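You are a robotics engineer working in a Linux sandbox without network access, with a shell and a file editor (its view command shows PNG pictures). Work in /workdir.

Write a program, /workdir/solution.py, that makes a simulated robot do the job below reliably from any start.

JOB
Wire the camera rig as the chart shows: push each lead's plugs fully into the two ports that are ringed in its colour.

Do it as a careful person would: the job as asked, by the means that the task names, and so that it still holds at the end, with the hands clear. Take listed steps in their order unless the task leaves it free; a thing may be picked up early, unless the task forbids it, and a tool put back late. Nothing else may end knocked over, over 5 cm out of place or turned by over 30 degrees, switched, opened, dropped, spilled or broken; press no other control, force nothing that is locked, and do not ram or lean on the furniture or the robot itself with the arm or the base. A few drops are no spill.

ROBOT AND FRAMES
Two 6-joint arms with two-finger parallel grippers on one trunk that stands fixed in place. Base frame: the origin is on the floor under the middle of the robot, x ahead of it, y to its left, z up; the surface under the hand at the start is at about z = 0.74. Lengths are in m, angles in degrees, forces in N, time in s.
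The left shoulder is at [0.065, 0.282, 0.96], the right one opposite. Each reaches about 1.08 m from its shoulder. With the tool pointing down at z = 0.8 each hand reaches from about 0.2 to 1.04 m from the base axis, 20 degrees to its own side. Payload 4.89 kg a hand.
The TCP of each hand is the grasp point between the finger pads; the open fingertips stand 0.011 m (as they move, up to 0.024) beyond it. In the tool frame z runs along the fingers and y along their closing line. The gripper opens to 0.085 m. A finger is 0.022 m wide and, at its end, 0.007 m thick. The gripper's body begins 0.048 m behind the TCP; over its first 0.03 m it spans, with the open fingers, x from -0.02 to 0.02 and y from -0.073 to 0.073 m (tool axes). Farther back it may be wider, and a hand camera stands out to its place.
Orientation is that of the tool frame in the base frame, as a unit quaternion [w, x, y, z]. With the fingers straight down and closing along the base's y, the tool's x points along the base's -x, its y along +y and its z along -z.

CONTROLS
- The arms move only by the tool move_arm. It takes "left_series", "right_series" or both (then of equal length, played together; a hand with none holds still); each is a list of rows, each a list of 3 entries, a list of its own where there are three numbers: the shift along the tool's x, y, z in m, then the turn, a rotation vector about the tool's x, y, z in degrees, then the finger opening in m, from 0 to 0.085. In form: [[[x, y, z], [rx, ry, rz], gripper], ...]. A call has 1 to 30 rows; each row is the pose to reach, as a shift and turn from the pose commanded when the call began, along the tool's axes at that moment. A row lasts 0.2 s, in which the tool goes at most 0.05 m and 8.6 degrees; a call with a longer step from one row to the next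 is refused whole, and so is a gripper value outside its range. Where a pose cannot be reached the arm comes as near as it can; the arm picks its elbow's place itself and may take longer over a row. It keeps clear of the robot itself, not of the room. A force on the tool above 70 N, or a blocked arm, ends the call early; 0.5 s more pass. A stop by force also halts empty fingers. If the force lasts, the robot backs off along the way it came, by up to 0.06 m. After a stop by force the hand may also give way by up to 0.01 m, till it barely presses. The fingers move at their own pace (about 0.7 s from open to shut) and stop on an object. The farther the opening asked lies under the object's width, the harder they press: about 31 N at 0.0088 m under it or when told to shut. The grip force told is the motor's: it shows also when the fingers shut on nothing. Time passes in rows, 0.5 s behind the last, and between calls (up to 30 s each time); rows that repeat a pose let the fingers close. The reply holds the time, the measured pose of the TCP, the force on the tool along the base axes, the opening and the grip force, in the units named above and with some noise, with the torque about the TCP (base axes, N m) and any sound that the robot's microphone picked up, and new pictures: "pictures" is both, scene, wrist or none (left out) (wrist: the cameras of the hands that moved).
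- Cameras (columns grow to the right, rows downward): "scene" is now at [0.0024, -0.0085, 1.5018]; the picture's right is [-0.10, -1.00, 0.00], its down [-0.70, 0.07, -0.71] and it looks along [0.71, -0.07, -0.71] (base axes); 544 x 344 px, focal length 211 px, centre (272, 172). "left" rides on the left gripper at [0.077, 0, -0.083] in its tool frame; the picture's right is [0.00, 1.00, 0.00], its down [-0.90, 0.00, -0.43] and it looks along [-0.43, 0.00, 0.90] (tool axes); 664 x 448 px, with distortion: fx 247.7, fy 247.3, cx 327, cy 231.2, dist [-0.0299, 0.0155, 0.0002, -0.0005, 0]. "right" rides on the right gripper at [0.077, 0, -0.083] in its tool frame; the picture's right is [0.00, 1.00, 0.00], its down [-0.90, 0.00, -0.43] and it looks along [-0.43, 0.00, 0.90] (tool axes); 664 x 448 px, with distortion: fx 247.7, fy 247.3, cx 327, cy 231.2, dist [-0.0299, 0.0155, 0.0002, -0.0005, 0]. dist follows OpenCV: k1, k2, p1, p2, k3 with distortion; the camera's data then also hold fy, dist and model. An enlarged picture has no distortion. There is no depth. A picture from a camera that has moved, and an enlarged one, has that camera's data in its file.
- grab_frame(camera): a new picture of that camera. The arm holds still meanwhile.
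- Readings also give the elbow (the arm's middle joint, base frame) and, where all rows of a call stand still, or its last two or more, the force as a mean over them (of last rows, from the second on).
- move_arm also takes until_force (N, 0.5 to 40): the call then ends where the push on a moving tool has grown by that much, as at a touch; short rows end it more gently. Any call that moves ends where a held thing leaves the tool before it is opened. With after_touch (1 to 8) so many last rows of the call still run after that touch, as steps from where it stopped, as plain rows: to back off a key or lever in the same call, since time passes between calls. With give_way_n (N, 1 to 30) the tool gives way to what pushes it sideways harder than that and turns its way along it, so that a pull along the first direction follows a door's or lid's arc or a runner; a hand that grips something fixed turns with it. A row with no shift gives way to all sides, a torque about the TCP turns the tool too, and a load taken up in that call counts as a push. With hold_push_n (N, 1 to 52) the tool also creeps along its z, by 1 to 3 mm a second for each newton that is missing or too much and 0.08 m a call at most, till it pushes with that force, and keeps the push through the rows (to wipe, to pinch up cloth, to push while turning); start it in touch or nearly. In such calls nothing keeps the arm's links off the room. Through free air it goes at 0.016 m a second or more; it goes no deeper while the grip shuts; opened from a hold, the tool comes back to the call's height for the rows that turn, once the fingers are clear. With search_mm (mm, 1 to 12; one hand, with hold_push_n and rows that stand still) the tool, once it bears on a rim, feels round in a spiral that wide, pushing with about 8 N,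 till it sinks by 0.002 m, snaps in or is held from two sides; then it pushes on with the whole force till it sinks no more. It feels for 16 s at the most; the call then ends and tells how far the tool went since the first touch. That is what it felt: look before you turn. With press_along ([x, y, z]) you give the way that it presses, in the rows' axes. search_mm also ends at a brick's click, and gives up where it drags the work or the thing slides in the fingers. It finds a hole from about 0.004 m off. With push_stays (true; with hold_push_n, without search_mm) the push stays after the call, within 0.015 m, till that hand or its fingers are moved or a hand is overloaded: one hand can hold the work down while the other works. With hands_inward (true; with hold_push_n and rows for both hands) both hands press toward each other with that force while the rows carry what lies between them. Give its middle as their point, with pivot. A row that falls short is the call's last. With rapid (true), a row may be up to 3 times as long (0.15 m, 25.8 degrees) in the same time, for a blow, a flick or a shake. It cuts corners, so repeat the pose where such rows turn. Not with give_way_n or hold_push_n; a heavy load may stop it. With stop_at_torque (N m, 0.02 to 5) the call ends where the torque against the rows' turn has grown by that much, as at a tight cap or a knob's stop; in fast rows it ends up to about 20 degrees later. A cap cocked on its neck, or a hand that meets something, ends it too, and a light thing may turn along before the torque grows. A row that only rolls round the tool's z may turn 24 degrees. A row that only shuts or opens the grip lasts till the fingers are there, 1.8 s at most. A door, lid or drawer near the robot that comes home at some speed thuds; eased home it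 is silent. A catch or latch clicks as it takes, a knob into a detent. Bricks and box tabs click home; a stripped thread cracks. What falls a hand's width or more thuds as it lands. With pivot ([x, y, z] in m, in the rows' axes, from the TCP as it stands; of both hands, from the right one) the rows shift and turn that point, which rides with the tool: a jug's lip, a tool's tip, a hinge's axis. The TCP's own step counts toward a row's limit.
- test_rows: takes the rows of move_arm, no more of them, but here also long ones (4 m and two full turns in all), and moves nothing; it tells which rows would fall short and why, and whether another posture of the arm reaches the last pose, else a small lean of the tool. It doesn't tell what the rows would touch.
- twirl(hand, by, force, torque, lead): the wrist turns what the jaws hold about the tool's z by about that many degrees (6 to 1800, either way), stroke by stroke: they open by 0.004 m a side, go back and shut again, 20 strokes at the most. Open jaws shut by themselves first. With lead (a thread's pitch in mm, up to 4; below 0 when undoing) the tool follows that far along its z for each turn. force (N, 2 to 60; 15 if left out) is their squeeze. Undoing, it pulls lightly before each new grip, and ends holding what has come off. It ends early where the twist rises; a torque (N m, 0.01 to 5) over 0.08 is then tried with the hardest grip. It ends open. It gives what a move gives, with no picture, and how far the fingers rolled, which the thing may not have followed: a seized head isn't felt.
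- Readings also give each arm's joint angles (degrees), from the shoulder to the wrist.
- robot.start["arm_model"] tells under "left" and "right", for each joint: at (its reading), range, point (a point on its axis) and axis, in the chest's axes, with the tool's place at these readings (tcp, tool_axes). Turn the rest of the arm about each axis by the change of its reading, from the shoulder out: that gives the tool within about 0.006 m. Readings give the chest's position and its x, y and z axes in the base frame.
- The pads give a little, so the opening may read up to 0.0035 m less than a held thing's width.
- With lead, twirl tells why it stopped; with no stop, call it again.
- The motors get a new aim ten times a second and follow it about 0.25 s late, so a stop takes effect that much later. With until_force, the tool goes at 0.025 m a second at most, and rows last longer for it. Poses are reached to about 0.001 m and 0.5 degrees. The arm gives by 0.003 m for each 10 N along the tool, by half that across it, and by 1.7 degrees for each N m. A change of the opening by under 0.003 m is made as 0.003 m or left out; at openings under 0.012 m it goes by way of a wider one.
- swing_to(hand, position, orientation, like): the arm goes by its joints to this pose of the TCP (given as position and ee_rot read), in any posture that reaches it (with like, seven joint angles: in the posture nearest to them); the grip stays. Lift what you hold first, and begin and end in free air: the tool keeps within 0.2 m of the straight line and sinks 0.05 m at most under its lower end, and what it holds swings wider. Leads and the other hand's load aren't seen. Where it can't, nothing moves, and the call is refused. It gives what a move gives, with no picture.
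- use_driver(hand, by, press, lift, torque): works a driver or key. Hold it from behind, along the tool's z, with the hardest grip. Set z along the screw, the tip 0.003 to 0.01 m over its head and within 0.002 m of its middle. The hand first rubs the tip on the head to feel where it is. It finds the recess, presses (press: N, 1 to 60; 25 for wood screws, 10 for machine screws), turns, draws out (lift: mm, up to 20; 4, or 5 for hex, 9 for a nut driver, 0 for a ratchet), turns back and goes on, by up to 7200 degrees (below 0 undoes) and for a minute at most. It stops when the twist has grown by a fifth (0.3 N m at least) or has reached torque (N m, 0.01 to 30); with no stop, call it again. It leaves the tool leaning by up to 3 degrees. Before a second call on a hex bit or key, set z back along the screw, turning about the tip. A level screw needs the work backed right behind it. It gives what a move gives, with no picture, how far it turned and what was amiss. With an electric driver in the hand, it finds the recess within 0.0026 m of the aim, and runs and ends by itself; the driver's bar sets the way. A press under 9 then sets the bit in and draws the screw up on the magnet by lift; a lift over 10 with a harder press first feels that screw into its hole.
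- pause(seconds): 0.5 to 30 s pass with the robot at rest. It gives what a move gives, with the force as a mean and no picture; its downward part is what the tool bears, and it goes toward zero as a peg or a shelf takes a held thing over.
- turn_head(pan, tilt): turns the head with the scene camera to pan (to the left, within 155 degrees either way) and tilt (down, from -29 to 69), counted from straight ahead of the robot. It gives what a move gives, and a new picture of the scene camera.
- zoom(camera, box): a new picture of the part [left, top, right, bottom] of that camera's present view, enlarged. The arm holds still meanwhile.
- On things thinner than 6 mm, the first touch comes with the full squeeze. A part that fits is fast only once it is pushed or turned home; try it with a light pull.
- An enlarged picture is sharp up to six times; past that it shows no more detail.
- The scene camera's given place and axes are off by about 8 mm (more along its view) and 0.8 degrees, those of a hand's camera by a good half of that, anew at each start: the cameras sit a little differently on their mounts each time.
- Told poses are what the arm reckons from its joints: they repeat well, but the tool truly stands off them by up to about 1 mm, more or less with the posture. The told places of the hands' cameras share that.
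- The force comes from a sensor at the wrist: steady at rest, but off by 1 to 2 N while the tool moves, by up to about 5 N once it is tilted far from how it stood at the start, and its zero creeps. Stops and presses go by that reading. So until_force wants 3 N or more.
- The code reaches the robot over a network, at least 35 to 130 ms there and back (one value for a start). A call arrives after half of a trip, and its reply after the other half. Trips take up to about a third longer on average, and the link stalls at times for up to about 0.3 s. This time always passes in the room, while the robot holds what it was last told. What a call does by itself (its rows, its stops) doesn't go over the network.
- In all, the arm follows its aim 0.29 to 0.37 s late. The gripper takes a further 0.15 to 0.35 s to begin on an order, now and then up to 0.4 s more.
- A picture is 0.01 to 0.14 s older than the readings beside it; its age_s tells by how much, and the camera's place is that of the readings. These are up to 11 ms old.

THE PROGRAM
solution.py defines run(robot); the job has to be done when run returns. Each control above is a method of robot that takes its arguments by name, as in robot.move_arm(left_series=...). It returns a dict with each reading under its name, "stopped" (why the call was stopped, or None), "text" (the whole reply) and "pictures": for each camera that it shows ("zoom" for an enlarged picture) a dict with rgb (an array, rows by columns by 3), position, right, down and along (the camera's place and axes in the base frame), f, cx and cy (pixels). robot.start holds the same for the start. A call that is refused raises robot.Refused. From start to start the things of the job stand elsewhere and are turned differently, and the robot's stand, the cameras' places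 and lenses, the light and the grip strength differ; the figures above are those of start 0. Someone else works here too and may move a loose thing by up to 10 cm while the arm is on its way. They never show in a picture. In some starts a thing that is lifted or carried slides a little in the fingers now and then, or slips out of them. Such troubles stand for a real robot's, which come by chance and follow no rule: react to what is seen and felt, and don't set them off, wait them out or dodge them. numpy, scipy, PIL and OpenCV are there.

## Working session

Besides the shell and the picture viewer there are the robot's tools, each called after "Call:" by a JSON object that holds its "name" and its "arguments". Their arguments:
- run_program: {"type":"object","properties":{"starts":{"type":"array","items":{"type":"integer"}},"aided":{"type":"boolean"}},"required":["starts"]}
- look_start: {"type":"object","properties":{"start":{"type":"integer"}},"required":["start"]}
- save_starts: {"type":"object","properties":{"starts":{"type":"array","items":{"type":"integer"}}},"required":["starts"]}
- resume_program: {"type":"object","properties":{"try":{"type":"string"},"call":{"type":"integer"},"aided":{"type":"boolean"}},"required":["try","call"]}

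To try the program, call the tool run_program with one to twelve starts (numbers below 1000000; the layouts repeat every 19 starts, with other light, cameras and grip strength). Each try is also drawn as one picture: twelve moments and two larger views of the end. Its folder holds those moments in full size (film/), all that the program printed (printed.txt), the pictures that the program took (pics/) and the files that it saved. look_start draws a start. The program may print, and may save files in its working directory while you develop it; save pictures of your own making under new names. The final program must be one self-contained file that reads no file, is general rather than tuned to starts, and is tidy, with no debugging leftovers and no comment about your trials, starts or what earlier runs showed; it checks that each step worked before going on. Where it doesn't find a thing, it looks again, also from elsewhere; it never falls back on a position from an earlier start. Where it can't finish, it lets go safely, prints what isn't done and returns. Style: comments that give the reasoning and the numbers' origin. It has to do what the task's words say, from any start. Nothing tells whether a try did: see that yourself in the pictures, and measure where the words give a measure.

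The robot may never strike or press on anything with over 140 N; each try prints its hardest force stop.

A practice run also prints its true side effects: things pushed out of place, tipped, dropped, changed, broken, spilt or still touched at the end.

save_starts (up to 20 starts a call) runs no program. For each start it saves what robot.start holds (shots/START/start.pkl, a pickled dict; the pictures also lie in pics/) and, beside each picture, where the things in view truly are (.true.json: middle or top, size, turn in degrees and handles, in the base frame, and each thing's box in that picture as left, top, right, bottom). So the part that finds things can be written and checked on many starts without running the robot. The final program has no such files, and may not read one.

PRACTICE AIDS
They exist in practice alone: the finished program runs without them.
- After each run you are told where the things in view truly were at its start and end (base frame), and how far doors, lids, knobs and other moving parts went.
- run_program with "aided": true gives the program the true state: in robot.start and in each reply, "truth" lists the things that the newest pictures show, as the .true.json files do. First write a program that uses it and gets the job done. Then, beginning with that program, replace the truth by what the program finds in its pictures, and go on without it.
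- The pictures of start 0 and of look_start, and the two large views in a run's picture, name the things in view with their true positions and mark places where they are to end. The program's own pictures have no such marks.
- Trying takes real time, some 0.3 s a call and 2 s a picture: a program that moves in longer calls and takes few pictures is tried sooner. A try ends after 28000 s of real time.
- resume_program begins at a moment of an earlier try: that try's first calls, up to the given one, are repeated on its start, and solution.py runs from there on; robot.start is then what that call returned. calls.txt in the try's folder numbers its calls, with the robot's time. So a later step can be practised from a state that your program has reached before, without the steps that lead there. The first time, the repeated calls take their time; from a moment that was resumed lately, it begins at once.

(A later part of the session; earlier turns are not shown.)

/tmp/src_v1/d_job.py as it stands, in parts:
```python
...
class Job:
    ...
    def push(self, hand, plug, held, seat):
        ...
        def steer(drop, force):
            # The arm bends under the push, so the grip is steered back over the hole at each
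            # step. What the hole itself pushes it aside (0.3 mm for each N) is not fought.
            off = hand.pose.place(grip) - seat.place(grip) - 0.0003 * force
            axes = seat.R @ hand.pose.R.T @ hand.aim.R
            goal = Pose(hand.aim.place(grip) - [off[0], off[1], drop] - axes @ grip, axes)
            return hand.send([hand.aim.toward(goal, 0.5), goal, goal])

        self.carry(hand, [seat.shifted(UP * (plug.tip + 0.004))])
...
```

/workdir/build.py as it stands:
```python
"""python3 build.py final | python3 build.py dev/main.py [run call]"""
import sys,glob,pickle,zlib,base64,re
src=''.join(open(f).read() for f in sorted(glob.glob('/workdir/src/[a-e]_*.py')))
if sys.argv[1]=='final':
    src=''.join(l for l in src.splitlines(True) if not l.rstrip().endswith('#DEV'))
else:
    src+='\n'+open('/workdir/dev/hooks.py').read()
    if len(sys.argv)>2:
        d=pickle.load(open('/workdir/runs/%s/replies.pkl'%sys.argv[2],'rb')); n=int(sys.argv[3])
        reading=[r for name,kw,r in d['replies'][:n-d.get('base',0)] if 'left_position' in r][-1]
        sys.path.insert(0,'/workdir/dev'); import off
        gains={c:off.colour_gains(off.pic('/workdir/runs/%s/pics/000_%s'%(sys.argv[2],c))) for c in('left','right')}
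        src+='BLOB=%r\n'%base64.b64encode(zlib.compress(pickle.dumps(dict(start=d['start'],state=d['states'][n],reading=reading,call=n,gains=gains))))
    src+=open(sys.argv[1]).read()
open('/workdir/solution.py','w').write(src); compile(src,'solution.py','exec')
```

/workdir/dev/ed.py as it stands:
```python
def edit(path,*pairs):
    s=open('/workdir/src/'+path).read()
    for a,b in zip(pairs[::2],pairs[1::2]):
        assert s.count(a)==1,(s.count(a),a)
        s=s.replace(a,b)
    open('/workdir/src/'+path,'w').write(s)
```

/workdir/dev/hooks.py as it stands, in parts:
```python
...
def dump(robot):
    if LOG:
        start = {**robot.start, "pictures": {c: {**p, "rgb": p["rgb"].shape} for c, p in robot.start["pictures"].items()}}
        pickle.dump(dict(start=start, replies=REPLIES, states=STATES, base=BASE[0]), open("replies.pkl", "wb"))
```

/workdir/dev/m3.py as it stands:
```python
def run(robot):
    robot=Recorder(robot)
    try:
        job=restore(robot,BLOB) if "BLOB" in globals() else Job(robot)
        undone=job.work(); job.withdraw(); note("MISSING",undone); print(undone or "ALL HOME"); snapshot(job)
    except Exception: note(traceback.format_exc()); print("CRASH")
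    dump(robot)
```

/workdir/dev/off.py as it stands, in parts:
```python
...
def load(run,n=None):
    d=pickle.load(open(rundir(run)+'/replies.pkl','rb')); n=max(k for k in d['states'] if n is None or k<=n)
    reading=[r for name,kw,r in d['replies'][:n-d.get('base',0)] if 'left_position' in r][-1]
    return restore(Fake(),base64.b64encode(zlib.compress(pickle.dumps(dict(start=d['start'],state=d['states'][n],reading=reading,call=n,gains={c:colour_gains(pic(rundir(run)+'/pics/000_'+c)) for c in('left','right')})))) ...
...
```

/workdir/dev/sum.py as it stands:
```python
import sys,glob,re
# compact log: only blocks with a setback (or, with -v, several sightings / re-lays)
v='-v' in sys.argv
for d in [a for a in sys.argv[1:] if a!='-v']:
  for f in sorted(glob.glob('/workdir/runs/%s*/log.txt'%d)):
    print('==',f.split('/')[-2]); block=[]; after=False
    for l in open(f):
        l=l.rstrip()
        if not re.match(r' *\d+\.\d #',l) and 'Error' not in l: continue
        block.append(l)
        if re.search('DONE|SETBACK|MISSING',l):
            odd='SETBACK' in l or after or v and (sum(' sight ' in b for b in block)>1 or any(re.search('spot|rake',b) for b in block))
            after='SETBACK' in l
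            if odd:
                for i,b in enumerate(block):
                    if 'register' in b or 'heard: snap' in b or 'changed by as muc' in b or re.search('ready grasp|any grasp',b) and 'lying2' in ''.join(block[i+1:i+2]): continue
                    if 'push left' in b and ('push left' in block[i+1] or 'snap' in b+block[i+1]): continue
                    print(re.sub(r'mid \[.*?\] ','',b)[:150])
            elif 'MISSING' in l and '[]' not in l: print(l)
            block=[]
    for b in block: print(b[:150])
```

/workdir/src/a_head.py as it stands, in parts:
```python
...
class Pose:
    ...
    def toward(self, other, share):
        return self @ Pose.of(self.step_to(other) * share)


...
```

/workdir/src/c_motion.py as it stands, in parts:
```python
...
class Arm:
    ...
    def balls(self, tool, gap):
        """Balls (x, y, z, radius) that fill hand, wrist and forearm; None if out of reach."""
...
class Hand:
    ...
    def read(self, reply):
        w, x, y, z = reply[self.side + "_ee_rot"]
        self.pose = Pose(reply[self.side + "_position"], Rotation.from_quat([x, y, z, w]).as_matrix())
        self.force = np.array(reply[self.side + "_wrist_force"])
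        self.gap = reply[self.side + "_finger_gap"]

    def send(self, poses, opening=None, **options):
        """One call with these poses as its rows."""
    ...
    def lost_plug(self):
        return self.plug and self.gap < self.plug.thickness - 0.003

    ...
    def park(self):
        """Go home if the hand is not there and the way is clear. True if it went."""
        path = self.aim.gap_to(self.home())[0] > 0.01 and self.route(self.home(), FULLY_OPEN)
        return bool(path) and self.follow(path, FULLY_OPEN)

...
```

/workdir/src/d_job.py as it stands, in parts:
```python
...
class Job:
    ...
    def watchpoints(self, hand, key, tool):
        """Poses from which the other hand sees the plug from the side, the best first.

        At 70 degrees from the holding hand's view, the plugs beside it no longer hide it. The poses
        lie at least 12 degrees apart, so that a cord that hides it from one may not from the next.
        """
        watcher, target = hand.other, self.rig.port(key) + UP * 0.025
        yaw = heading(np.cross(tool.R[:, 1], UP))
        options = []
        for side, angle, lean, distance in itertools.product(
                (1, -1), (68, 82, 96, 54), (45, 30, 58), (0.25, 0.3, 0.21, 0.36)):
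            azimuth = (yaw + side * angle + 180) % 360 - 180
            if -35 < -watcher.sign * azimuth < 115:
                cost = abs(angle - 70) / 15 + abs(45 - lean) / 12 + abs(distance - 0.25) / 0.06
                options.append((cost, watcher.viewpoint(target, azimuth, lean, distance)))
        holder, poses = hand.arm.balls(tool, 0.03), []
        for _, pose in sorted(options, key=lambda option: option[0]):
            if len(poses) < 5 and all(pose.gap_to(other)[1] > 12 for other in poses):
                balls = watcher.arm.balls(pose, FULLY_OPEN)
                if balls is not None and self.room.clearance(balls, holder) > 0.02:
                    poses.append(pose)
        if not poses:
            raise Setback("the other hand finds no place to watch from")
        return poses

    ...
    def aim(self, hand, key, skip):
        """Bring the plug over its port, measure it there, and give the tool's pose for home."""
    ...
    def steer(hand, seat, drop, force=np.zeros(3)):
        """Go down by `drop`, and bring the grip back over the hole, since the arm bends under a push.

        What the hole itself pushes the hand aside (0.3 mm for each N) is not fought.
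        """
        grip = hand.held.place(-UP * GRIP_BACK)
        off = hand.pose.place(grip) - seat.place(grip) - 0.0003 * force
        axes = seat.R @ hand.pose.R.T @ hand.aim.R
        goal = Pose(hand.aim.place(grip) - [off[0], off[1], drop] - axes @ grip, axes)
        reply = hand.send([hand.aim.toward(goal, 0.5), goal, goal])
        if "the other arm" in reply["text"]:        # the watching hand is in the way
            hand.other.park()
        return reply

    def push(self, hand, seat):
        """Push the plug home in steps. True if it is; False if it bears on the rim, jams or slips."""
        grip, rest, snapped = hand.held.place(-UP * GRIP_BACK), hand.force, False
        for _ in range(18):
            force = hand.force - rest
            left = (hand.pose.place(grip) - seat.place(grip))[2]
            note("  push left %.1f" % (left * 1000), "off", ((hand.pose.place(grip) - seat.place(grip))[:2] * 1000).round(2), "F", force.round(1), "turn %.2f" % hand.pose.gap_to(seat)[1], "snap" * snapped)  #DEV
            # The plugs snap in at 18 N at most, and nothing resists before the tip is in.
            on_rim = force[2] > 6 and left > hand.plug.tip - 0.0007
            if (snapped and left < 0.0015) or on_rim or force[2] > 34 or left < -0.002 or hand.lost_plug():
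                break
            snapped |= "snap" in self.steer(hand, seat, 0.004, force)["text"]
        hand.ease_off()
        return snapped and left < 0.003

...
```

View /workdir/dev/m1.png

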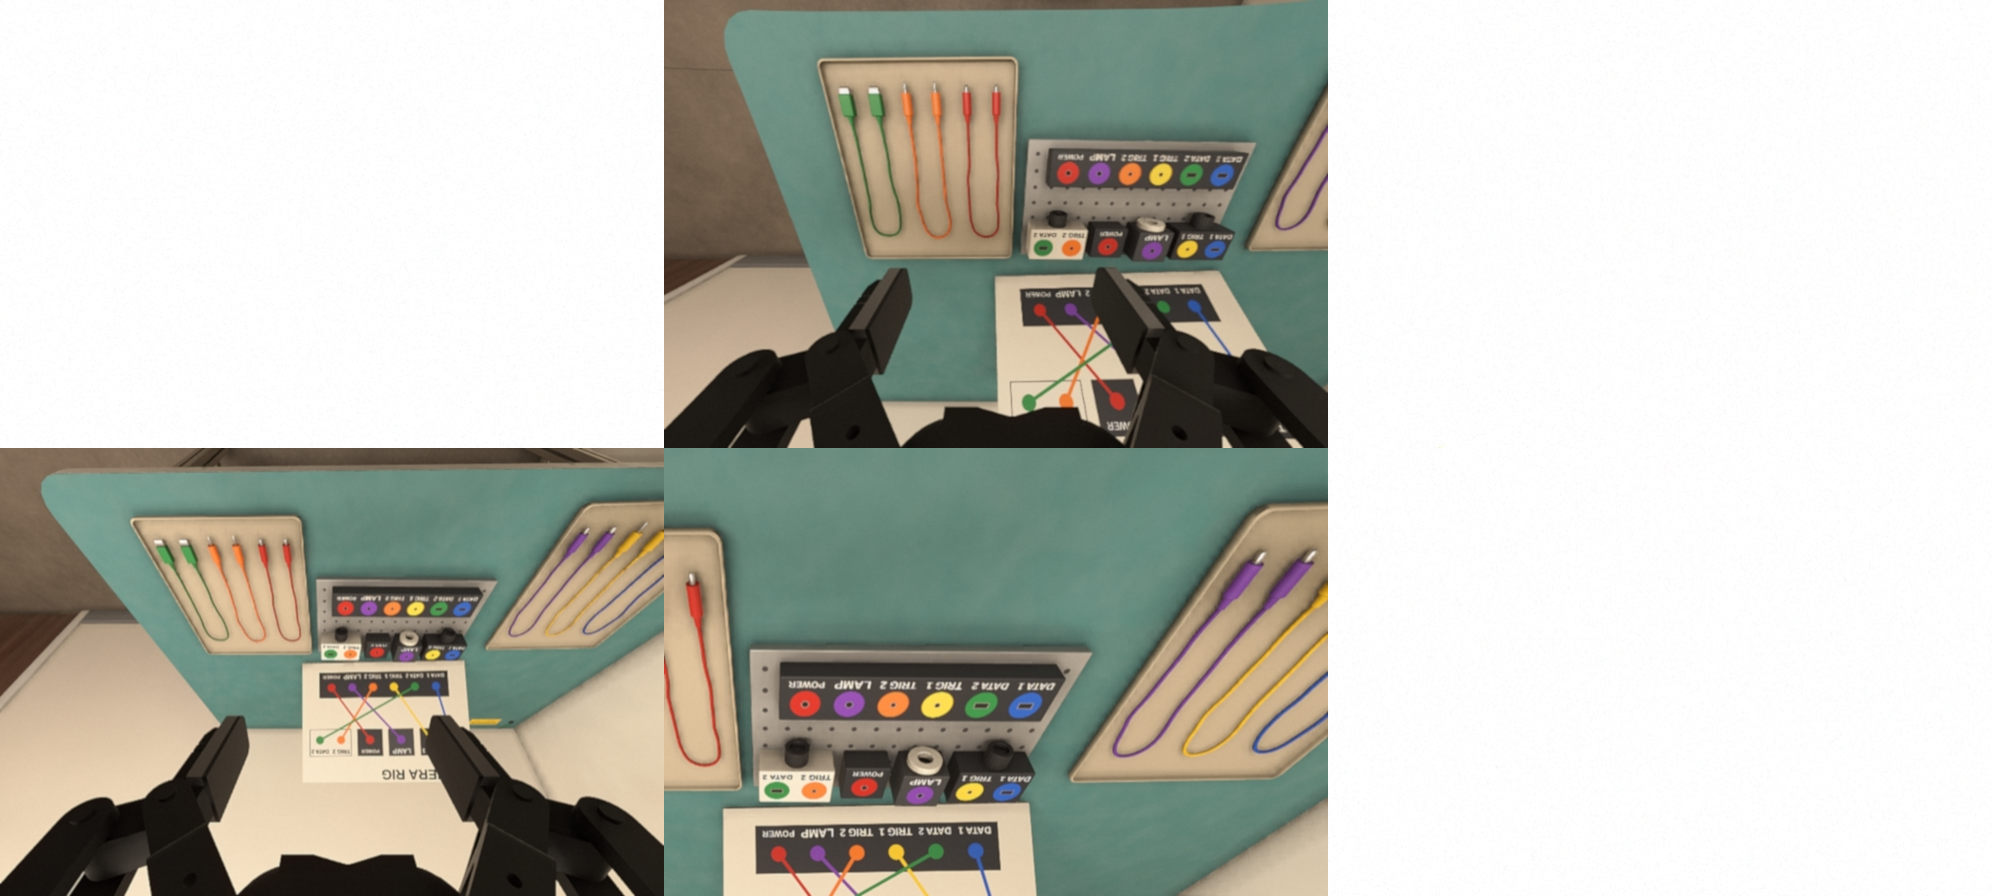

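```bash
cd /workdir && python3 - <<'E'
import glob,numpy as np,json
from PIL import Image
for f in sorted(glob.glob('runs/025_start2024/pics/*.png')):
    a=np.array(Image.open(f).convert('RGB')).astype(float); print(f.split('/')[-1],a.mean((0,1)).round(1),a.std().round(1),a.min(), end=' | ')
print()
print(open('runs/025_start2024/pics/000_left.json').read()[:900])
m=[(np.array(Image.open(f).convert('RGB')).mean(),f) for f in glob.glob('shots/*/pics/000_*.png')+glob.glob('runs/*/pics/000_*.png')]
m.sort(); print(len(m),m[:3],m[-5:])
E
```

```text
000_left.png [254.2 254.2 254.2] 1.2 245.0 | 000_right.png [111.2 112.4  96.7] 50.5 0.0 | 000_scene.png [132.5 128.5 115.7] 51.2 0.0 | 002_zoom.png [254.2 254.2 254.2] 1.2 225.0 | 004_zoom.png [137.8 133.1 113.7] 65.5 0.0 | 005_zoom.png [128.2 135.6 118.1] 42.6 6.0 | 008_zoom.png [254.2 254.2 254.2] 1.2 245.0 | 010_zoom.png [254.2 254.2 254.2] 1.2 217.0 | 013_zoom.png [254.2 254.2 254.2] 1.2 245.0 | 015_zoom.png [254.2 254.2 254.2] 1.2 244.0 | 019_zoom.png [124.5 113.   94.1] 64.9 0.0 | 022_zoom.png [122.8 116.9 101.4] 73.9 0.0 | 024_zoom.png [137.8 130.3 112.9] 69.2 0.0 | 027_zoom.png [118.  112.8  99.5] 55.7 2.0 | 031_zoom.png [254.2 254.2 254.2] 1.2 226.0 | 033_zoom.png [127.6 123.2 105.2] 61.0 0.0 | 034_zoom.png [130.4 137.7 119.9] 43.4 6.0 | 037_zoom.png [254.2 254.2 254.2] 1.2 246.0 | 039_zoom.png [254.2 254.2 254.2] 1.6 0.0 | 042_zoom.png [254.2 254.2 254.2] 1.2 245.0 | 044_zoom.png [254.2 254.2 254.2] 1.2 245.0 | 048_zoom.png [121.6 110.2  91.8] 63.5 0.0 | 051_zoom.png [116.4 110.8  96. ] 70.6 0.0 | 053_zoom.png [130.6 122.9 106.4] 65.7 0.0 | 056_zoom.png [118.8 113.5 100.2] 56.0 2.0 | 060_zoom.png [254.2 254.2 254.2] 1.2 223.0 | 062_zoom.png [146.2 141.4 121. ] 68.9 0.0 | 063_zoom.png [129.8 137.3 119.6] 43.1 6.0 | 066_zoom.png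 [254.2 254.2 254.2] 1.2 245.0 | 068_zoom.png [254.2 254.2 254.2] 1.5 0.0 | 071_zoom.png [254.2 254.2 254.2] 1.2 229.0 | 073_zoom.png [254.2 254.2 254.2] 1.2 245.0 | 077_zoom.png [126.4 114.8  95.7] 65.7 0.0 | 080_zoom.png [131.5 126.7 110.1] 78.7 0.0 | 082_zoom.png [120.9 113.8  98.3] 61.8 0.0 | 085_zoom.png [119.  113.5 100.1] 56.2 3.0 | 
{"position": [0.4945, 0.2952, 1.0882], "right": [-0.0001, 1.0, -0.0008], "down": [0.9024, 0.0005, 0.4309], "along": [0.4309, -0.0007, -0.9024], "f": 247.7, "cx": 327.0, "cy": 231.2, "fy": 247.3, "dist": [-0.0299, 0.0155, 0.0002, -0.0005, 0], "model": "radial", "age_s": 0.027}
588 [(np.float64(88.89736064794894), 'runs/019_start1026/pics/000_left.png'), (np.float64(88.89736064794894), 'shots/1026/pics/000_left.png'), (np.float64(89.50210215863454), 'shots/1002/pics/000_left.png')] [(np.float64(166.47784142726857), 'shots/1079/pics/000_scene.png'), (np.float64(171.13557163417693), 'runs/012_start3/pics/000_scene.png'), (np.float64(171.13557163417693), 'shots/3/pics/000_scene.png'), (np.float64(174.5994089859781), 'shots/1041/pics/000_scene.png'), (np.float64(254.17472456791452), 'runs/025_start2024/pics/000_left.png')]
```

Call:
{"name": "save_starts", "arguments": {"starts": [2024]}}

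```text
shots/2024: start.pkl, pics/000_scene.true.json, pics/000_right.true.json, pics/000_left.true.json
```

```bash
cd /workdir && python3 - <<'E'
import glob,numpy as np,json
from PIL import Image
for f in sorted(glob.glob('shots/2024/pics/*.png')):
    a=np.array(Image.open(f).convert('RGB')).astype(float); print(f.split('/')[-1],a.mean((0,1)).round(1),a.std().round(1),a.min())
# all program pictures ever taken: any blank ones?
import cv2,collections
bad=collections.Counter(); n=0
for f in glob.glob('runs/0[12]*/pics/*.png'):
    a=cv2.imread(f,cv2.IMREAD_REDUCED_GRAYSCALE_8); n+=1
    if a.std()<4: bad[f.split('/')[1]]+=1
print(n,bad)
E
```

```text
000_left.png [254.2 254.2 254.2] 1.2 245.0
000_right.png [111.2 112.4  96.7] 50.5 0.0
000_scene.png [132.5 128.5 115.7] 51.2 0.0
12271 Counter({'025_start2024': 16})
```

```bash
cd /workdir && python3 - <<'E'
import glob,numpy as np,cv2
ims=[]
fs=['000_left','002_zoom','039_zoom','068_zoom','010_zoom']
for f in fs:
    a=cv2.imread('runs/025_start2024/pics/%s.png'%f).astype(np.float32)
    print(f,np.argwhere(a.min(2)<235)[:8].tolist())
    b=cv2.GaussianBlur(a,(0,0),3); ims.append(cv2.resize(np.clip((b-254.2)*150+128,0,255).astype(np.uint8),(498,336)))
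m=np.mean([cv2.imread(f).astype(np.float32) for f in glob.glob('runs/025_start2024/pics/*.png') if cv2.imread(f).mean()>250 and cv2.imread(f).shape==(448,664,3)],0)
ims.append(cv2.resize(np.clip((cv2.GaussianBlur(m,(0,0),3)-254.2)*300+128,0,255).astype(np.uint8),(498,336)))
cv2.imwrite('dev/m1.png',np.vstack([np.hstack(ims[:3]),np.hstack(ims[3:])]))
E
grep -h calibrate runs/02[235]_*/log.txt | grep -o "array(\[[^]]*\])" | tr -d 'array([])' | python3 -c "
import sys,numpy as np
a=np.array([[float(x) for x in l.split(',')] for l in sys.stdin]); a=a[np.abs(a).sum(1)>0]; print(a.std(0).round(2),a.min(0),a.max(0))"
```

```text
000_left []
002_zoom [[446, 111], [446, 112]]
039_zoom [[443, 114], [443, 115], [444, 113], [444, 114], [444, 115], [444, 116], [445, 111], [445, 112]]
068_zoom [[443, 114], [443, 115], [443, 116], [444, 113], [444, 114], [444, 115], [444, 116], [444, 117]]
010_zoom [[446, 112], [446, 113], [446, 559]]
[3.11 2.81 6.28 0.24 0.26 0.26] [ -6.71  -6.49 -14.28  -0.66  -0.53  -0.65] [ 7.16  8.26 15.61  0.47  0.81  0.54]
```

View /workdir/dev/m1.png

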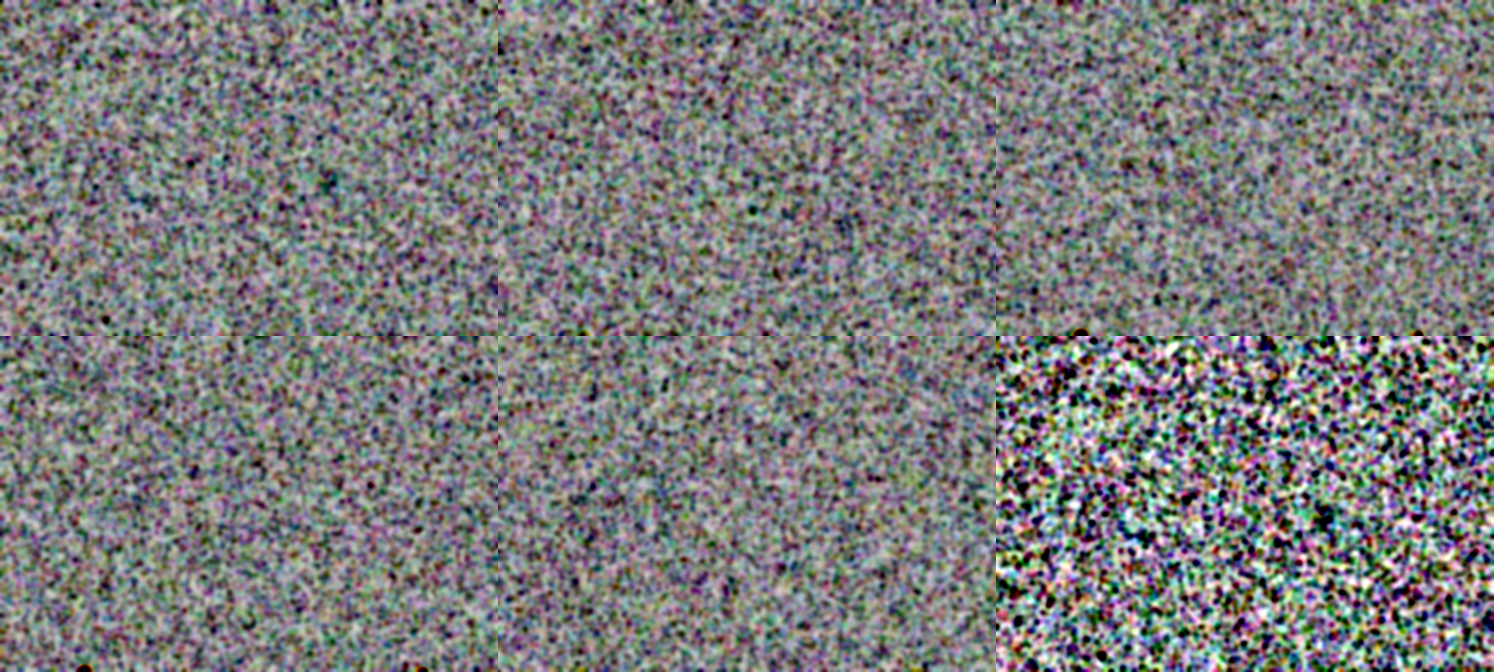

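Call:
{"name": "save_starts", "arguments": {"starts": [1100,1101,1102,1103,1104,1105,1106,1107,1108,1109,1110,1111,1112,1113,1114,1115,1116,1117,1118,1119]}}

```text
shots/1100: start.pkl, pics/000_scene.true.json, pics/000_right.true.json, pics/000_left.true.json
shots/1101: start.pkl, pics/000_scene.true.json, pics/000_right.true.json, pics/000_left.true.json
shots/1102: start.pkl, pics/000_scene.true.json, pics/000_right.true.json, pics/000_left.true.json
shots/1103: start.pkl, pics/000_scene.true.json, pics/000_right.true.json, pics/000_left.true.json
shots/1104: start.pkl, pics/000_scene.true.json, pics/000_right.true.json, pics/000_left.true.json
shots/1105: start.pkl, pics/000_scene.true.json, pics/000_right.true.json, pics/000_left.true.json
shots/1106: start.pkl, pics/000_scene.true.json, pics/000_right.true.json, pics/000_left.true.json
shots/1107: start.pkl, pics/000_scene.true.json, pics/000_right.true.json, pics/000_left.true.json
shots/1108: start.pkl, pics/000_scene.true.json, pics/000_right.true.json, pics/000_left.true.json
shots/1109: start.pkl, pics/000_scene.true.json, pics/000_right.true.json, pics/000_left.true.json
shots/1110: start.pkl, pics/000_scene.true.json, pics/000_right.true.json, pics/000_left.true.json
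shots/1111: start.pkl, pics/000_scene.true.json, pics/000_right.true.json, pics/000_left.true.json
shots/1112: start.pkl, pics/000_scene.true.json, pics/000_right.true.json, pics/000_left.true.json
shots/1113: start.pkl, pics/000_scene.true.json, pics/000_right.true.json, pics/000_left.true.json
shots/1114: start.pkl, pics/000_scene.true.json, pics/000_right.true.json, pics/000_left.true.json
shots/1115: start.pkl, pics/000_scene.true.json, pics/000_right.true.json, pics/000_left.true.json
shots/1116: start.pkl, pics/000_scene.true.json, pics/000_right.true.json, pics/000_left.true.json
shots/1117: start.pkl, pics/000_scene.true.json, pics/000_right.true.json, pics/000_left.true.json
shots/1118: start.pkl, pics/000_scene.true.json, pics/000_right.true.json, pics/000_left.true.json
shots/1119: start.pkl, pics/000_scene.true.json, pics/000_right.true.json, pics/000_left.true.json
```

```bash
cd /workdir && python3 - <<'E'
import glob,numpy as np,cv2
m=sorted((float((cv2.imread(f).min(2)>245).mean().round(3)),f) for f in glob.glob('shots/*/pics/000_[lr]*.png'))
print(len(m),m[-4:])
E
python3 dev/sum.py 025 | grep -v " find " | cut -c1-150; python3 - <<'E'
import glob,re
for f in sorted(glob.glob('/workdir/runs/025_*/log.txt'))[1:]:
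    t=open(f).read()
    print(f.split('/')[-2],'sights',t.count(' sight '),'spots',t.count(' spot '),'rake',t.count('rake'),'reach',t.count('out of reach'),'max out',max(float(x) for x in re.findall(r'standing .* out (-?[\d.]+)',t)[-12:]),'min share',min(float(x) for x in re.findall(r' sight .* share ([\d.]+)',t)),'rig moves',max(max(abs(float(v)) for v in x.split()) for x in re.findall(r'find [\d.]+ \[(.*?)\]',t)))
E
```

```text
240 [(0.027, 'shots/1107/pics/000_right.png'), (0.037, 'shots/12/pics/000_right.png'), (0.086, 'shots/1106/pics/000_left.png'), (1.0, 'shots/2024/pics/000_left.png')]
== 025_start2024
   4.4 #5 first look right 11 True [0.9450438 1.        1.0426208]
  32.4 #23 calibrate [4 4 4 3 4 4 3 3 3 1 4 3] [0, 0, 0, 0, 9, 8, 11, 12] 1.0 nudges 0.6 {'left': array([ 0., -0., -0., -0., -0., -0.]), 'right': arra
  32.4 #23 SETBACK the survey the views of the rings do not agree
  37.5 #28 first look right 10 True [0.9450438 1.        1.0426208]
  65.6 #46 calibrate [4 4 4 3 4 4 3 3 3 1 4 4] [0, 0, 0, 0, 9, 9, 11, 12] 1.0 nudges 0.6 {'left': array([ 0.,  0., -0., -0.,  0.,  0.]), 'right': arra
  65.6 #46 SETBACK the survey the views of the rings do not agree
  70.7 #51 first look right 11 True [0.9450438 1.        1.0426208]
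  98.7 #69 calibrate [4 4 4 3 4 3 3 3 3 1 4 3] [0, 0, 0, 0, 9, 7, 11, 12] 1.0 nudges 0.6 {'left': array([ 0., -0., -0., -0.,  0., -0.]), 'right': arra
  98.7 #69 SETBACK the survey the views of the rings do not agree
  98.7 #69 MISSING ['the rig was not found, and nothing is wired']
== 025_start2025
== 025_start2026
== 025_start2027
== 025_start2028
== 025_start2029
== 025_start2030
== 025_start2031
== 025_start2032
== 025_start2033
== 025_start2034
== 025_start2035
025_start2025 sights 12 spots 4 rake 0 reach 0 max out 0.3 min share 0.85 rig moves 1.1
025_start2026 sights 13 spots 1 rake 0 reach 30 max out 0.1 min share 0.86 rig moves 2.0
025_start2027 sights 12 spots 2 rake 0 reach 0 max out 0.3 min share 0.89 rig moves 2.0
025_start2028 sights 13 spots 3 rake 0 reach 0 max out 0.2 min share 0.68 rig moves 1.0
025_start2029 sights 12 spots 3 rake 0 reach 0 max out 0.3 min share 0.82 rig moves 2.0
025_start2030 sights 13 spots 1 rake 0 reach 0 max out 0.3 min share 0.75 rig moves 1.9
025_start2031 sights 12 spots 0 rake 0 reach 0 max out 0.2 min share 0.83 rig moves 1.0
025_start2032 sights 12 spots 3 rake 0 reach 0 max out 0.4 min share 0.87 rig moves 1.0
025_start2033 sights 12 spots 2 rake 0 reach 0 max out 0.2 min share 0.79 rig moves 1.0
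025_start2034 sights 14 spots 1 rake 0 reach 0 max out 0.3 min share 0.72 rig moves 2.0
025_start2035 sights 12 spots 4 rake 0 reach 0 max out 0.3 min share 0.85 rig moves 1.0
```

```bash
cd /workdir && grep -n -m3 -B7 -A2 "out of reach" runs/025_start2026/log.txt | cut -c1-200; grep -n "out of reach" runs/025_start2026/log.txt | tail -1 | cut -c1-100; python3 - <<'E'
import cv2,numpy as np
cv2.imwrite('/workdir/dev/m1.png',np.hstack([cv2.imread('/workdir/shots/%s.png'%f) for f in ('1106/pics/000_left','12/pics/000_right','1107/pics/000_right')]))
E
```

```text
156- 367.6 #251 register [10] 10 rig mm/deg [-0.09  0.27  0.  ] nudges [-0.  -0.3  0.2 -0.4  0.   0. ]
157- 383.6 #257 register [4, 5] 9 rig mm/deg [-0.1  -0.2  -0.03] nudges [-0.2  0.6 -0.3 -0.8  0.1 -0.1 -0.2 -0.4  0.4  0.2 -0.2  0.2]
158- 383.6 #257 sight ('blue', 'hub') share 0.91 moved in hand [-0.   0.1 -0.2] [-0.5 -0.   0. ] y 0.0 spare 4.8
159- 386.9 #259   push left 10.1 off [0.03 0.09] F [0. 0. 0.] turn 0.45 
160- 388.2 #260   push left 7.6 off [-0.2  -0.05] F [-1.4 -0.3  4.1] turn 0.45 
161- 389.5 #261   push left 5.8 off [-0.15  0.3 ] F [-2.7  1.6  9.4] turn 0.08 
162- 390.8 #262   push left 5.4 off [-0.21  0.38] F [-2.6 -0.2 11. ] turn 0.25 
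163: 391.9 #263    call left 3  ['left hand out of reach, approached as far as the arm can: row 2 (row 2: the arm would meet'] F [-2.8  1.5 12.2] gap 0.0119
164: 392.8 #264    call right 10  ['right hand out of reach, approached as far as the arm can: row 1 (row 1: the arm would mee'] F [2.6 1.  0.2] gap 0.0851
165- 392.8 #264   push left 5.3 off [-0.21  0.38] F [-2.6 -0.2 11.1] turn 0.25 
166: 393.9 #265    call left 3  ['left hand out of reach, approached as far as the arm can: row 2 (row 2: the arm would meet'] F [-2.7  1.3 12.1] gap 0.0119
167- 394.9 #266    call right 10  ['right hand out of reach, approached as far as the arm can: row 1 (row 1: the arm would mee'] F [2.3 1.2 0.3] gap 0.0851
168- 394.9 #266   push left 5.3 off [-0.21  0.38] F [-2.4 -0.3 10.9] turn 0.25 
206: 421.4 #292    call right 10  ['right hand out of reach, approached as far as the arm can: row 1
```

View /workdir/dev/m1.png

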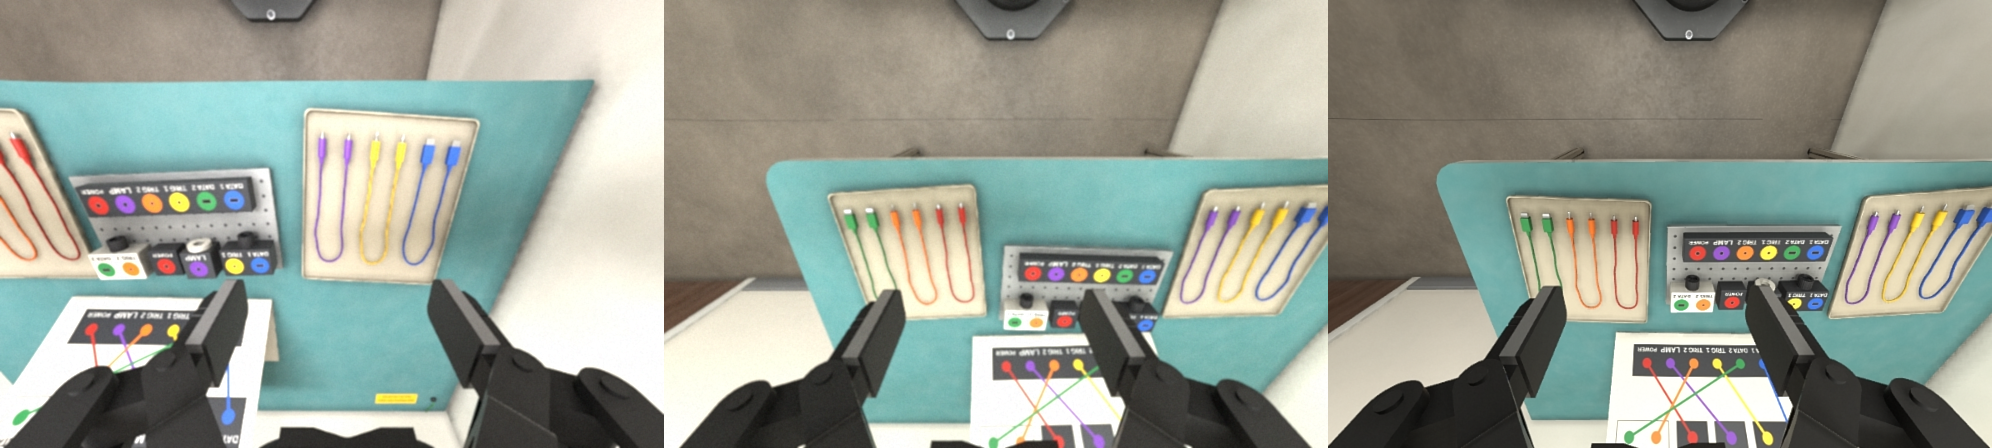

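```bash
cd /workdir && cat > /tmp/t1.py <<'E'
exec(open('/workdir/dev/off.py').read())
def note(*a): pass
names=['p']*6+['f']*3+['F']*9+['g1','g2','g3','cam','camb','w','kn','ke','end','fa2','fa4','fa6']
res=[]
for d in sorted(glob.glob('/workdir/runs/02[235]_*'))+['/workdir/runs/019_start25']:
    if d.endswith('2024'): continue
    R=(int(d.split('/')[-1][:3]),int(d.split('start')[1])); job=load(R)
    D=pickle.load(open(d+'/replies.pkl','rb')); seen=False; best=(9,)
    for n,(name,kw,r) in enumerate(D['replies']):
        if 'left_position' not in r or name!='move_arm': continue
        for h in job.hands: h.read(r)
        a,b=[h.arm.balls(h.pose,h.gap) for h in job.hands]
        if a is None or b is None: continue
        ap=np.linalg.norm(a[:,None,:3]-b[:,:3],axis=2)-a[:,3:]-b[:,3]
        i,j=np.unravel_index(ap.argmin(),ap.shape)
        if 'other arm' in r['text']:
            if not seen: print('BLOCK',R,n+1,'%.3f'%ap.min(),names[i],names[j],a[i].round(3),b[j].round(3),r['left_elbow'],r['right_elbow'],r['left_position'],r['right_position']); print(np.round(ap[18:,18:]*1000).astype(int))
            seen=True
        elif not seen: best=min(best,(round(ap.min(),3),n+1,names[i],names[j]))
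    res.append((best,R))
print(sorted(res)[:15])
E
python3 /tmp/t1.py
```

```text
BLOCK (22, 2007) 269 0.069 kn f [0.67  0.41  0.992 0.052] [0.589 0.305 0.959 0.016] [0.3611, 0.476, 1.2549] [0.259, -0.1539, 1.2251] [0.7573, 0.2405, 0.8123] [0.6036, 0.2465, 0.9356]
[[189 224 274 247 255 323 360 327 303 378 454 530]
 [174 205 251 235 240 296 346 317 297 373 451 528]
 [179 204 245 242 243 283 347 322 307 384 462 540]
 [249 282 329 293 306 375 417 393 378 454 531 608]
 [232 264 310 283 292 356 402 377 360 437 514 592]
 [212 230 265 275 273 294 372 351 339 416 494 571]
 [113 122 152 172 166 178 259 246 245 322 399 477]
 [162 163 185 206 202 202 290 287 295 370 446 523]
 [218 214 229 251 249 237 329 334 349 422 497 572]
 [199 183 185 228 221 181 281 293 315 383 455 527]
 [202 172 159 225 213 137 244 264 294 355 421 490]
 [226 184 155 242 227 115 222 250 288 339 397 460]]
BLOCK (23, 2020) 269 0.055 kn f [0.507 0.372 1.021 0.052] [0.425 0.289 0.972 0.02 ] [0.255, 0.4509, 1.3359] [0.1849, -0.1769, 1.285] [0.6009, 0.228, 0.8236] [0.4489, 0.2334, 0.9398]
[[178 213 262 240 246 312 349 310 279 352 427 502]
 [159 190 236 227 228 281 331 294 266 340 416 492]
 [161 185 226 232 229 264 328 295 270 344 420 496]
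 [231 263 310 280 290 355 402 372 351 427 504 581]
 [214 246 292 270 277 337 387 354 331 407 484 561]
 [192 208 242 264 258 271 349 319 297 369 443 518]
 [ 92  99 128 159 149 154 237 215 205 279 355 431]
 [140 139 160 191 183 175 270 257 257 330 404 480]
 [195 190 204 234 229 210 310 306 313 385 458 533]
 [190 171 171 227 216 162 273 275 288 354 423 494]
 [207 175 159 241 225 131 249 258 278 335 397 464]
 [243 200 170 272 253 125 242 258 284 330 383 443]]
BLOCK (25, 2026) 263 0.066 kn f [0.672 0.407 0.996 0.052] [0.592 0.304 0.963 0.016] [0.3601, 0.4732, 1.2571] [0.26, -0.1551, 1.225] [0.7578, 0.2387, 0.8147] [0.6063, 0.2464, 0.9389]
[[187 222 272 245 253 321 358 325 302 376 452 529]
 [171 202 249 233 237 294 344 314 295 371 449 526]
 [176 201 243 240 240 281 344 319 304 382 460 538]
 [247 279 327 291 303 373 415 391 376 452 529 607]
 [229 261 308 280 289 353 399 374 358 435 512 590]
 [208 226 262 272 270 291 369 348 336 413 491 568]
 [109 118 148 168 162 175 256 243 242 319 397 474]
 [159 160 182 203 199 199 287 284 292 367 444 520]
 [215 211 226 248 246 235 326 331 346 420 495 570]
 [197 180 182 225 218 178 278 290 313 381 453 526]
 [200 169 156 221 210 135 241 261 292 353 419 488]
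 [224 182 153 239 224 112 219 248 286 337 396 459]]
BLOCK (19, 25) 237 0.054 kn f [0.504 0.364 1.034 0.052] [0.421 0.295 0.969 0.02 ] [0.244, 0.446, 1.343] [0.184, -0.1709, 1.2809] [0.6, 0.2243, 0.8342] [0.4433, 0.2388, 0.9373]
[[173 207 256 239 243 305 343 301 267 339 412 487]
 [154 184 229 226 225 273 324 284 252 325 400 476]
 [155 178 218 231 226 255 320 283 254 328 402 478]
 [221 252 299 274 282 344 393 361 336 412 488 565]
 [206 236 283 266 271 326 378 343 317 391 467 544]
 [186 201 233 262 254 261 340 305 280 351 424 499]
 [ 85  90 117 158 145 143 226 200 187 261 336 412]
 [130 128 147 186 176 161 258 242 238 312 386 462]
 [185 177 189 227 219 194 298 290 295 366 440 515]
 [182 160 158 222 208 146 260 259 271 336 406 477]
 [202 167 148 238 220 117 237 244 262 319 381 448]
 [241 196 163 271 250 114 231 245 271 315 369 429]]
[((np.float64(0.021), 10, 'F', 'f'), (25, 2028)), ((np.float64(0.023), 385, 'w', 'f'), (25, 2025)), ((np.float64(0.024), 6, 'w', 'f'), (23, 2022)), ((np.float64(0.027), 10, 'F', 'f'), (23, 2019)), ((np.float64(0.029), 411, 'F', 'w'), (22, 2001)), ((np.float64(0.03), 341, 'w', 'f'), (25, 2030)), ((np.float64(0.03), 373, 'w', 'p'), (22, 2006)), ((np.float64(0.031), 6, 'w', 'f'), (23, 2023)), ((np.float64(0.035), 6, 'w', 'p'), (25, 2035)), ((np.float64(0.036), 6, 'w', 'p'), (23, 2018)), ((np.float64(0.037), 212, 'F', 'w'), (25, 2031)), ((np.float64(0.038), 223, 'F', 'w'), (23, 2020)), ((np.float64(0.04), 350, 'w', 'p'), (22, 2011)), ((np.float64(0.042), 221, 'F', 'kn'), (22, 2005)), ((np.float64(0.042), 232, 'F', 'kn'), (22, 2007))]
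```

```bash
cd /workdir && cat > /tmp/t1.py <<'E'
exec(open('/workdir/dev/off.py').read())
def note(*a): pass
names=['p']*6+['f']*3+['F']*9+['g1','g2','g3','cam','camb','w','kn','ke','end','fa2','fa4','fa6']
S=[]
for d in sorted(glob.glob('/workdir/runs/02[235]_*'))+['/workdir/runs/019_start25']:
    if d.endswith('2024'): continue
    R=(int(d.split('/')[-1][:3]),int(d.split('start')[1])); job=load(R)
    D=pickle.load(open(d+'/replies.pkl','rb')); seen=False
    for n,(name,kw,r) in enumerate(D['replies']):
        if 'left_position' not in r or name!='move_arm': continue
        for h in job.hands: h.read(r)
        a,b=[h.arm.balls(h.pose,h.gap) for h in job.hands]
        if a is None or b is None: continue
        blk='other arm' in r['text']
        if not seen: S.append((blk,R,n+1,a,b,job.hands[0].pose,job.hands[1].pose))
        if blk: seen=True
pickle.dump([(s[0],s[1],s[2],s[3],s[4],(s[5].p,s[5].R),(s[6].p,s[6].R)) for s in S],open('/tmp/arms.pkl','wb'))
E
python3 /tmp/t1.py; cat > /tmp/t2.py <<'E'
import pickle,numpy as np
np.set_printoptions(precision=3,suppress=True,linewidth=200)
S=pickle.load(open('/tmp/arms.pkl','rb'))
names=['p']*6+['f']*3+['F']*9+['g1','g2','g3','cam','camb','w','kn','ke','end','fa2','fa4','fa6']
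blk=np.array([s[0] for s in S]); A=np.array([s[3] for s in S]); B=np.array([s[4] for s in S])
def u(v): return v/np.linalg.norm(v,axis=-1,keepdims=True)
# pairwise: for each pair of balls, blocked distances against the least unblocked one (both orders)
D=np.linalg.norm(A[:,:,None,:3]-B[:,None,:,:3],axis=3)
free=np.minimum(D[~blk].min(0),D[~blk].min(0).T)
rows=[(round(float((D[blk][:,i,j]-free[i,j]).mean()),3),names[i],names[j],D[blk][:,i,j],free[i,j].round(3)) for i in range(30) for j in range(30)]
for r in sorted(rows,key=lambda r:r[0])[:14]: print(r)
for s in S:
    if s[0]: print('link',u(s[3][23,:3]-s[3][24,:3]),'kn',s[3][24,:3],'w',s[3][23,:3],'end',s[3][26,:3],'R tcp',s[6][0],'Rz',s[6][1][:,2],'Rw',s[4][23,:3])
E
python3 /tmp/t2.py
```

```text
(0.011, 'fa6', 'p', array([0.318, 0.337, 0.317, 0.34 ]), np.float64(0.317))
(0.012, 'fa6', 'p', array([0.319, 0.34 , 0.318, 0.343]), np.float64(0.318))
(0.012, 'fa6', 'f', array([0.301, 0.321, 0.3  , 0.324]), np.float64(0.3))
(0.012, 'fa6', 'f', array([0.294, 0.314, 0.293, 0.317]), np.float64(0.293))
(0.012, 'fa6', 'f', array([0.278, 0.298, 0.277, 0.3  ]), np.float64(0.277))
(0.013, 'fa4', 'p', array([0.285, 0.295, 0.284, 0.296]), np.float64(0.277))
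(0.013, 'fa4', 'p', array([0.277, 0.288, 0.275, 0.289]), np.float64(0.27))
(0.013, 'fa6', 'p', array([0.329, 0.347, 0.328, 0.351]), np.float64(0.326))
(0.014, 'fa4', 'p', array([0.276, 0.286, 0.274, 0.286]), np.float64(0.267))
(0.014, 'fa4', 'f', array([0.261, 0.271, 0.259, 0.271]), np.float64(0.251))
(0.016, 'kn', 'p', array([0.148, 0.14 , 0.145, 0.143]), np.float64(0.128))
(0.016, 'kn', 'p', array([0.145, 0.136, 0.142, 0.138]), np.float64(0.124))
(0.016, 'fa4', 'f', array([0.257, 0.266, 0.255, 0.266]), np.float64(0.245))
(0.017, 'fa6', 'cam', array([0.312, 0.342, 0.309, 0.341]), np.float64(0.309))
link [ 0.937  0.196 -0.289] kn [0.67  0.41  0.992] w [0.783 0.434 0.957] end [0.643 0.542 0.992] R tcp [0.604 0.246 0.936] Rz [ 0.698 -0.129 -0.704] Rw [0.446 0.292 1.114]
link [ 0.963  0.192 -0.19 ] kn [0.507 0.372 1.021] w [0.623 0.395 0.998] end [0.481 0.504 1.021] R tcp [0.449 0.233 0.94 ] Rz [ 0.701 -0.106 -0.705] Rw [0.288 0.276 1.117]
link [ 0.941  0.19  -0.281] kn [0.672 0.407 0.996] w [0.785 0.43  0.962] end [0.645 0.538 0.996] R tcp [0.606 0.246 0.939] Rz [ 0.694 -0.125 -0.709] Rw [0.45  0.291 1.119]
link [ 0.972  0.175 -0.157] kn [0.504 0.364 1.034] w [0.621 0.385 1.015] end [0.481 0.496 1.034] R tcp [0.443 0.239 0.937] Rz [ 0.696 -0.128 -0.707] Rw [0.284 0.287 1.114]
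```

```bash
cd /workdir && cat > /tmp/e1.py <<'E'
exec(open('/workdir/dev/ed.py').read())
edit('d_job.py',
'''        reply = hand.send([hand.aim.toward(goal, 0.5), goal, goal])
        if "the other arm" in reply["text"]:        # the watching hand is in the way
            hand.other.park()
        return reply
''','''        return hand.send([hand.aim.toward(goal, 0.5), goal, goal])
''',
'''            if (snapped and left < 0.0015) or on_rim or force[2] > 34 or left < -0.002 or hand.lost_plug():
                break
''','''            amiss = on_rim or force[2] > 34 or left < -0.002 or hand.lost_plug() or hand.cut_short
            if amiss or (snapped and left < 0.0015):
                break
''',
'''            if -35 < -watcher.sign * azimuth < 115:
''','''            if -12 < -watcher.sign * azimuth < 115:     # from farther across, the arms meet
''')
E
python3 /tmp/e1.py && python3 build.py dev/m3.py && cat > dev/stat.py <<'E'
import glob,re,sys
for f in sorted(glob.glob('/workdir/runs/%s_*/log.txt'%sys.argv[1])):
    t=open(f).read()
    try: print(f.split('/')[-2],'sights',t.count(' sight '),'spots',t.count(' spot '),'rake',t.count('rake'),'reach',t.count('out of reach'),'setb',t.count('SETBACK'),'pushes',len(re.findall(r'push left .* F \[0\. 0\. 0\.\]',t)),'max out',max(float(x) for x in re.findall(r'standing .* out (-?[\d.]+)',t)[-12:]),'min share',min(float(x) for x in re.findall(r' sight .* share ([\d.]+)',t)),'rig moves',max(max(abs(float(v)) for v in x.split()) for x in re.findall(r'find [\d.]+ \[(.*?)\]',t)))
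    except Exception as e: print(f,e)
E
mv dev/stat.py dev/tally.py; python3 dev/tally.py 025 | head -4
```

```text
/workdir/runs/025_start2024/log.txt max() iterable argument is empty
025_start2025 sights 12 spots 4 rake 0 reach 0 setb 0 pushes 12 max out 0.3 min share 0.85 rig moves 1.1
025_start2026 sights 13 spots 1 rake 0 reach 30 setb 0 pushes 13 max out 0.1 min share 0.86 rig moves 2.0
025_start2027 sights 12 spots 2 rake 0 reach 0 setb 0 pushes 12 max out 0.3 min share 0.89 rig moves 2.0
```

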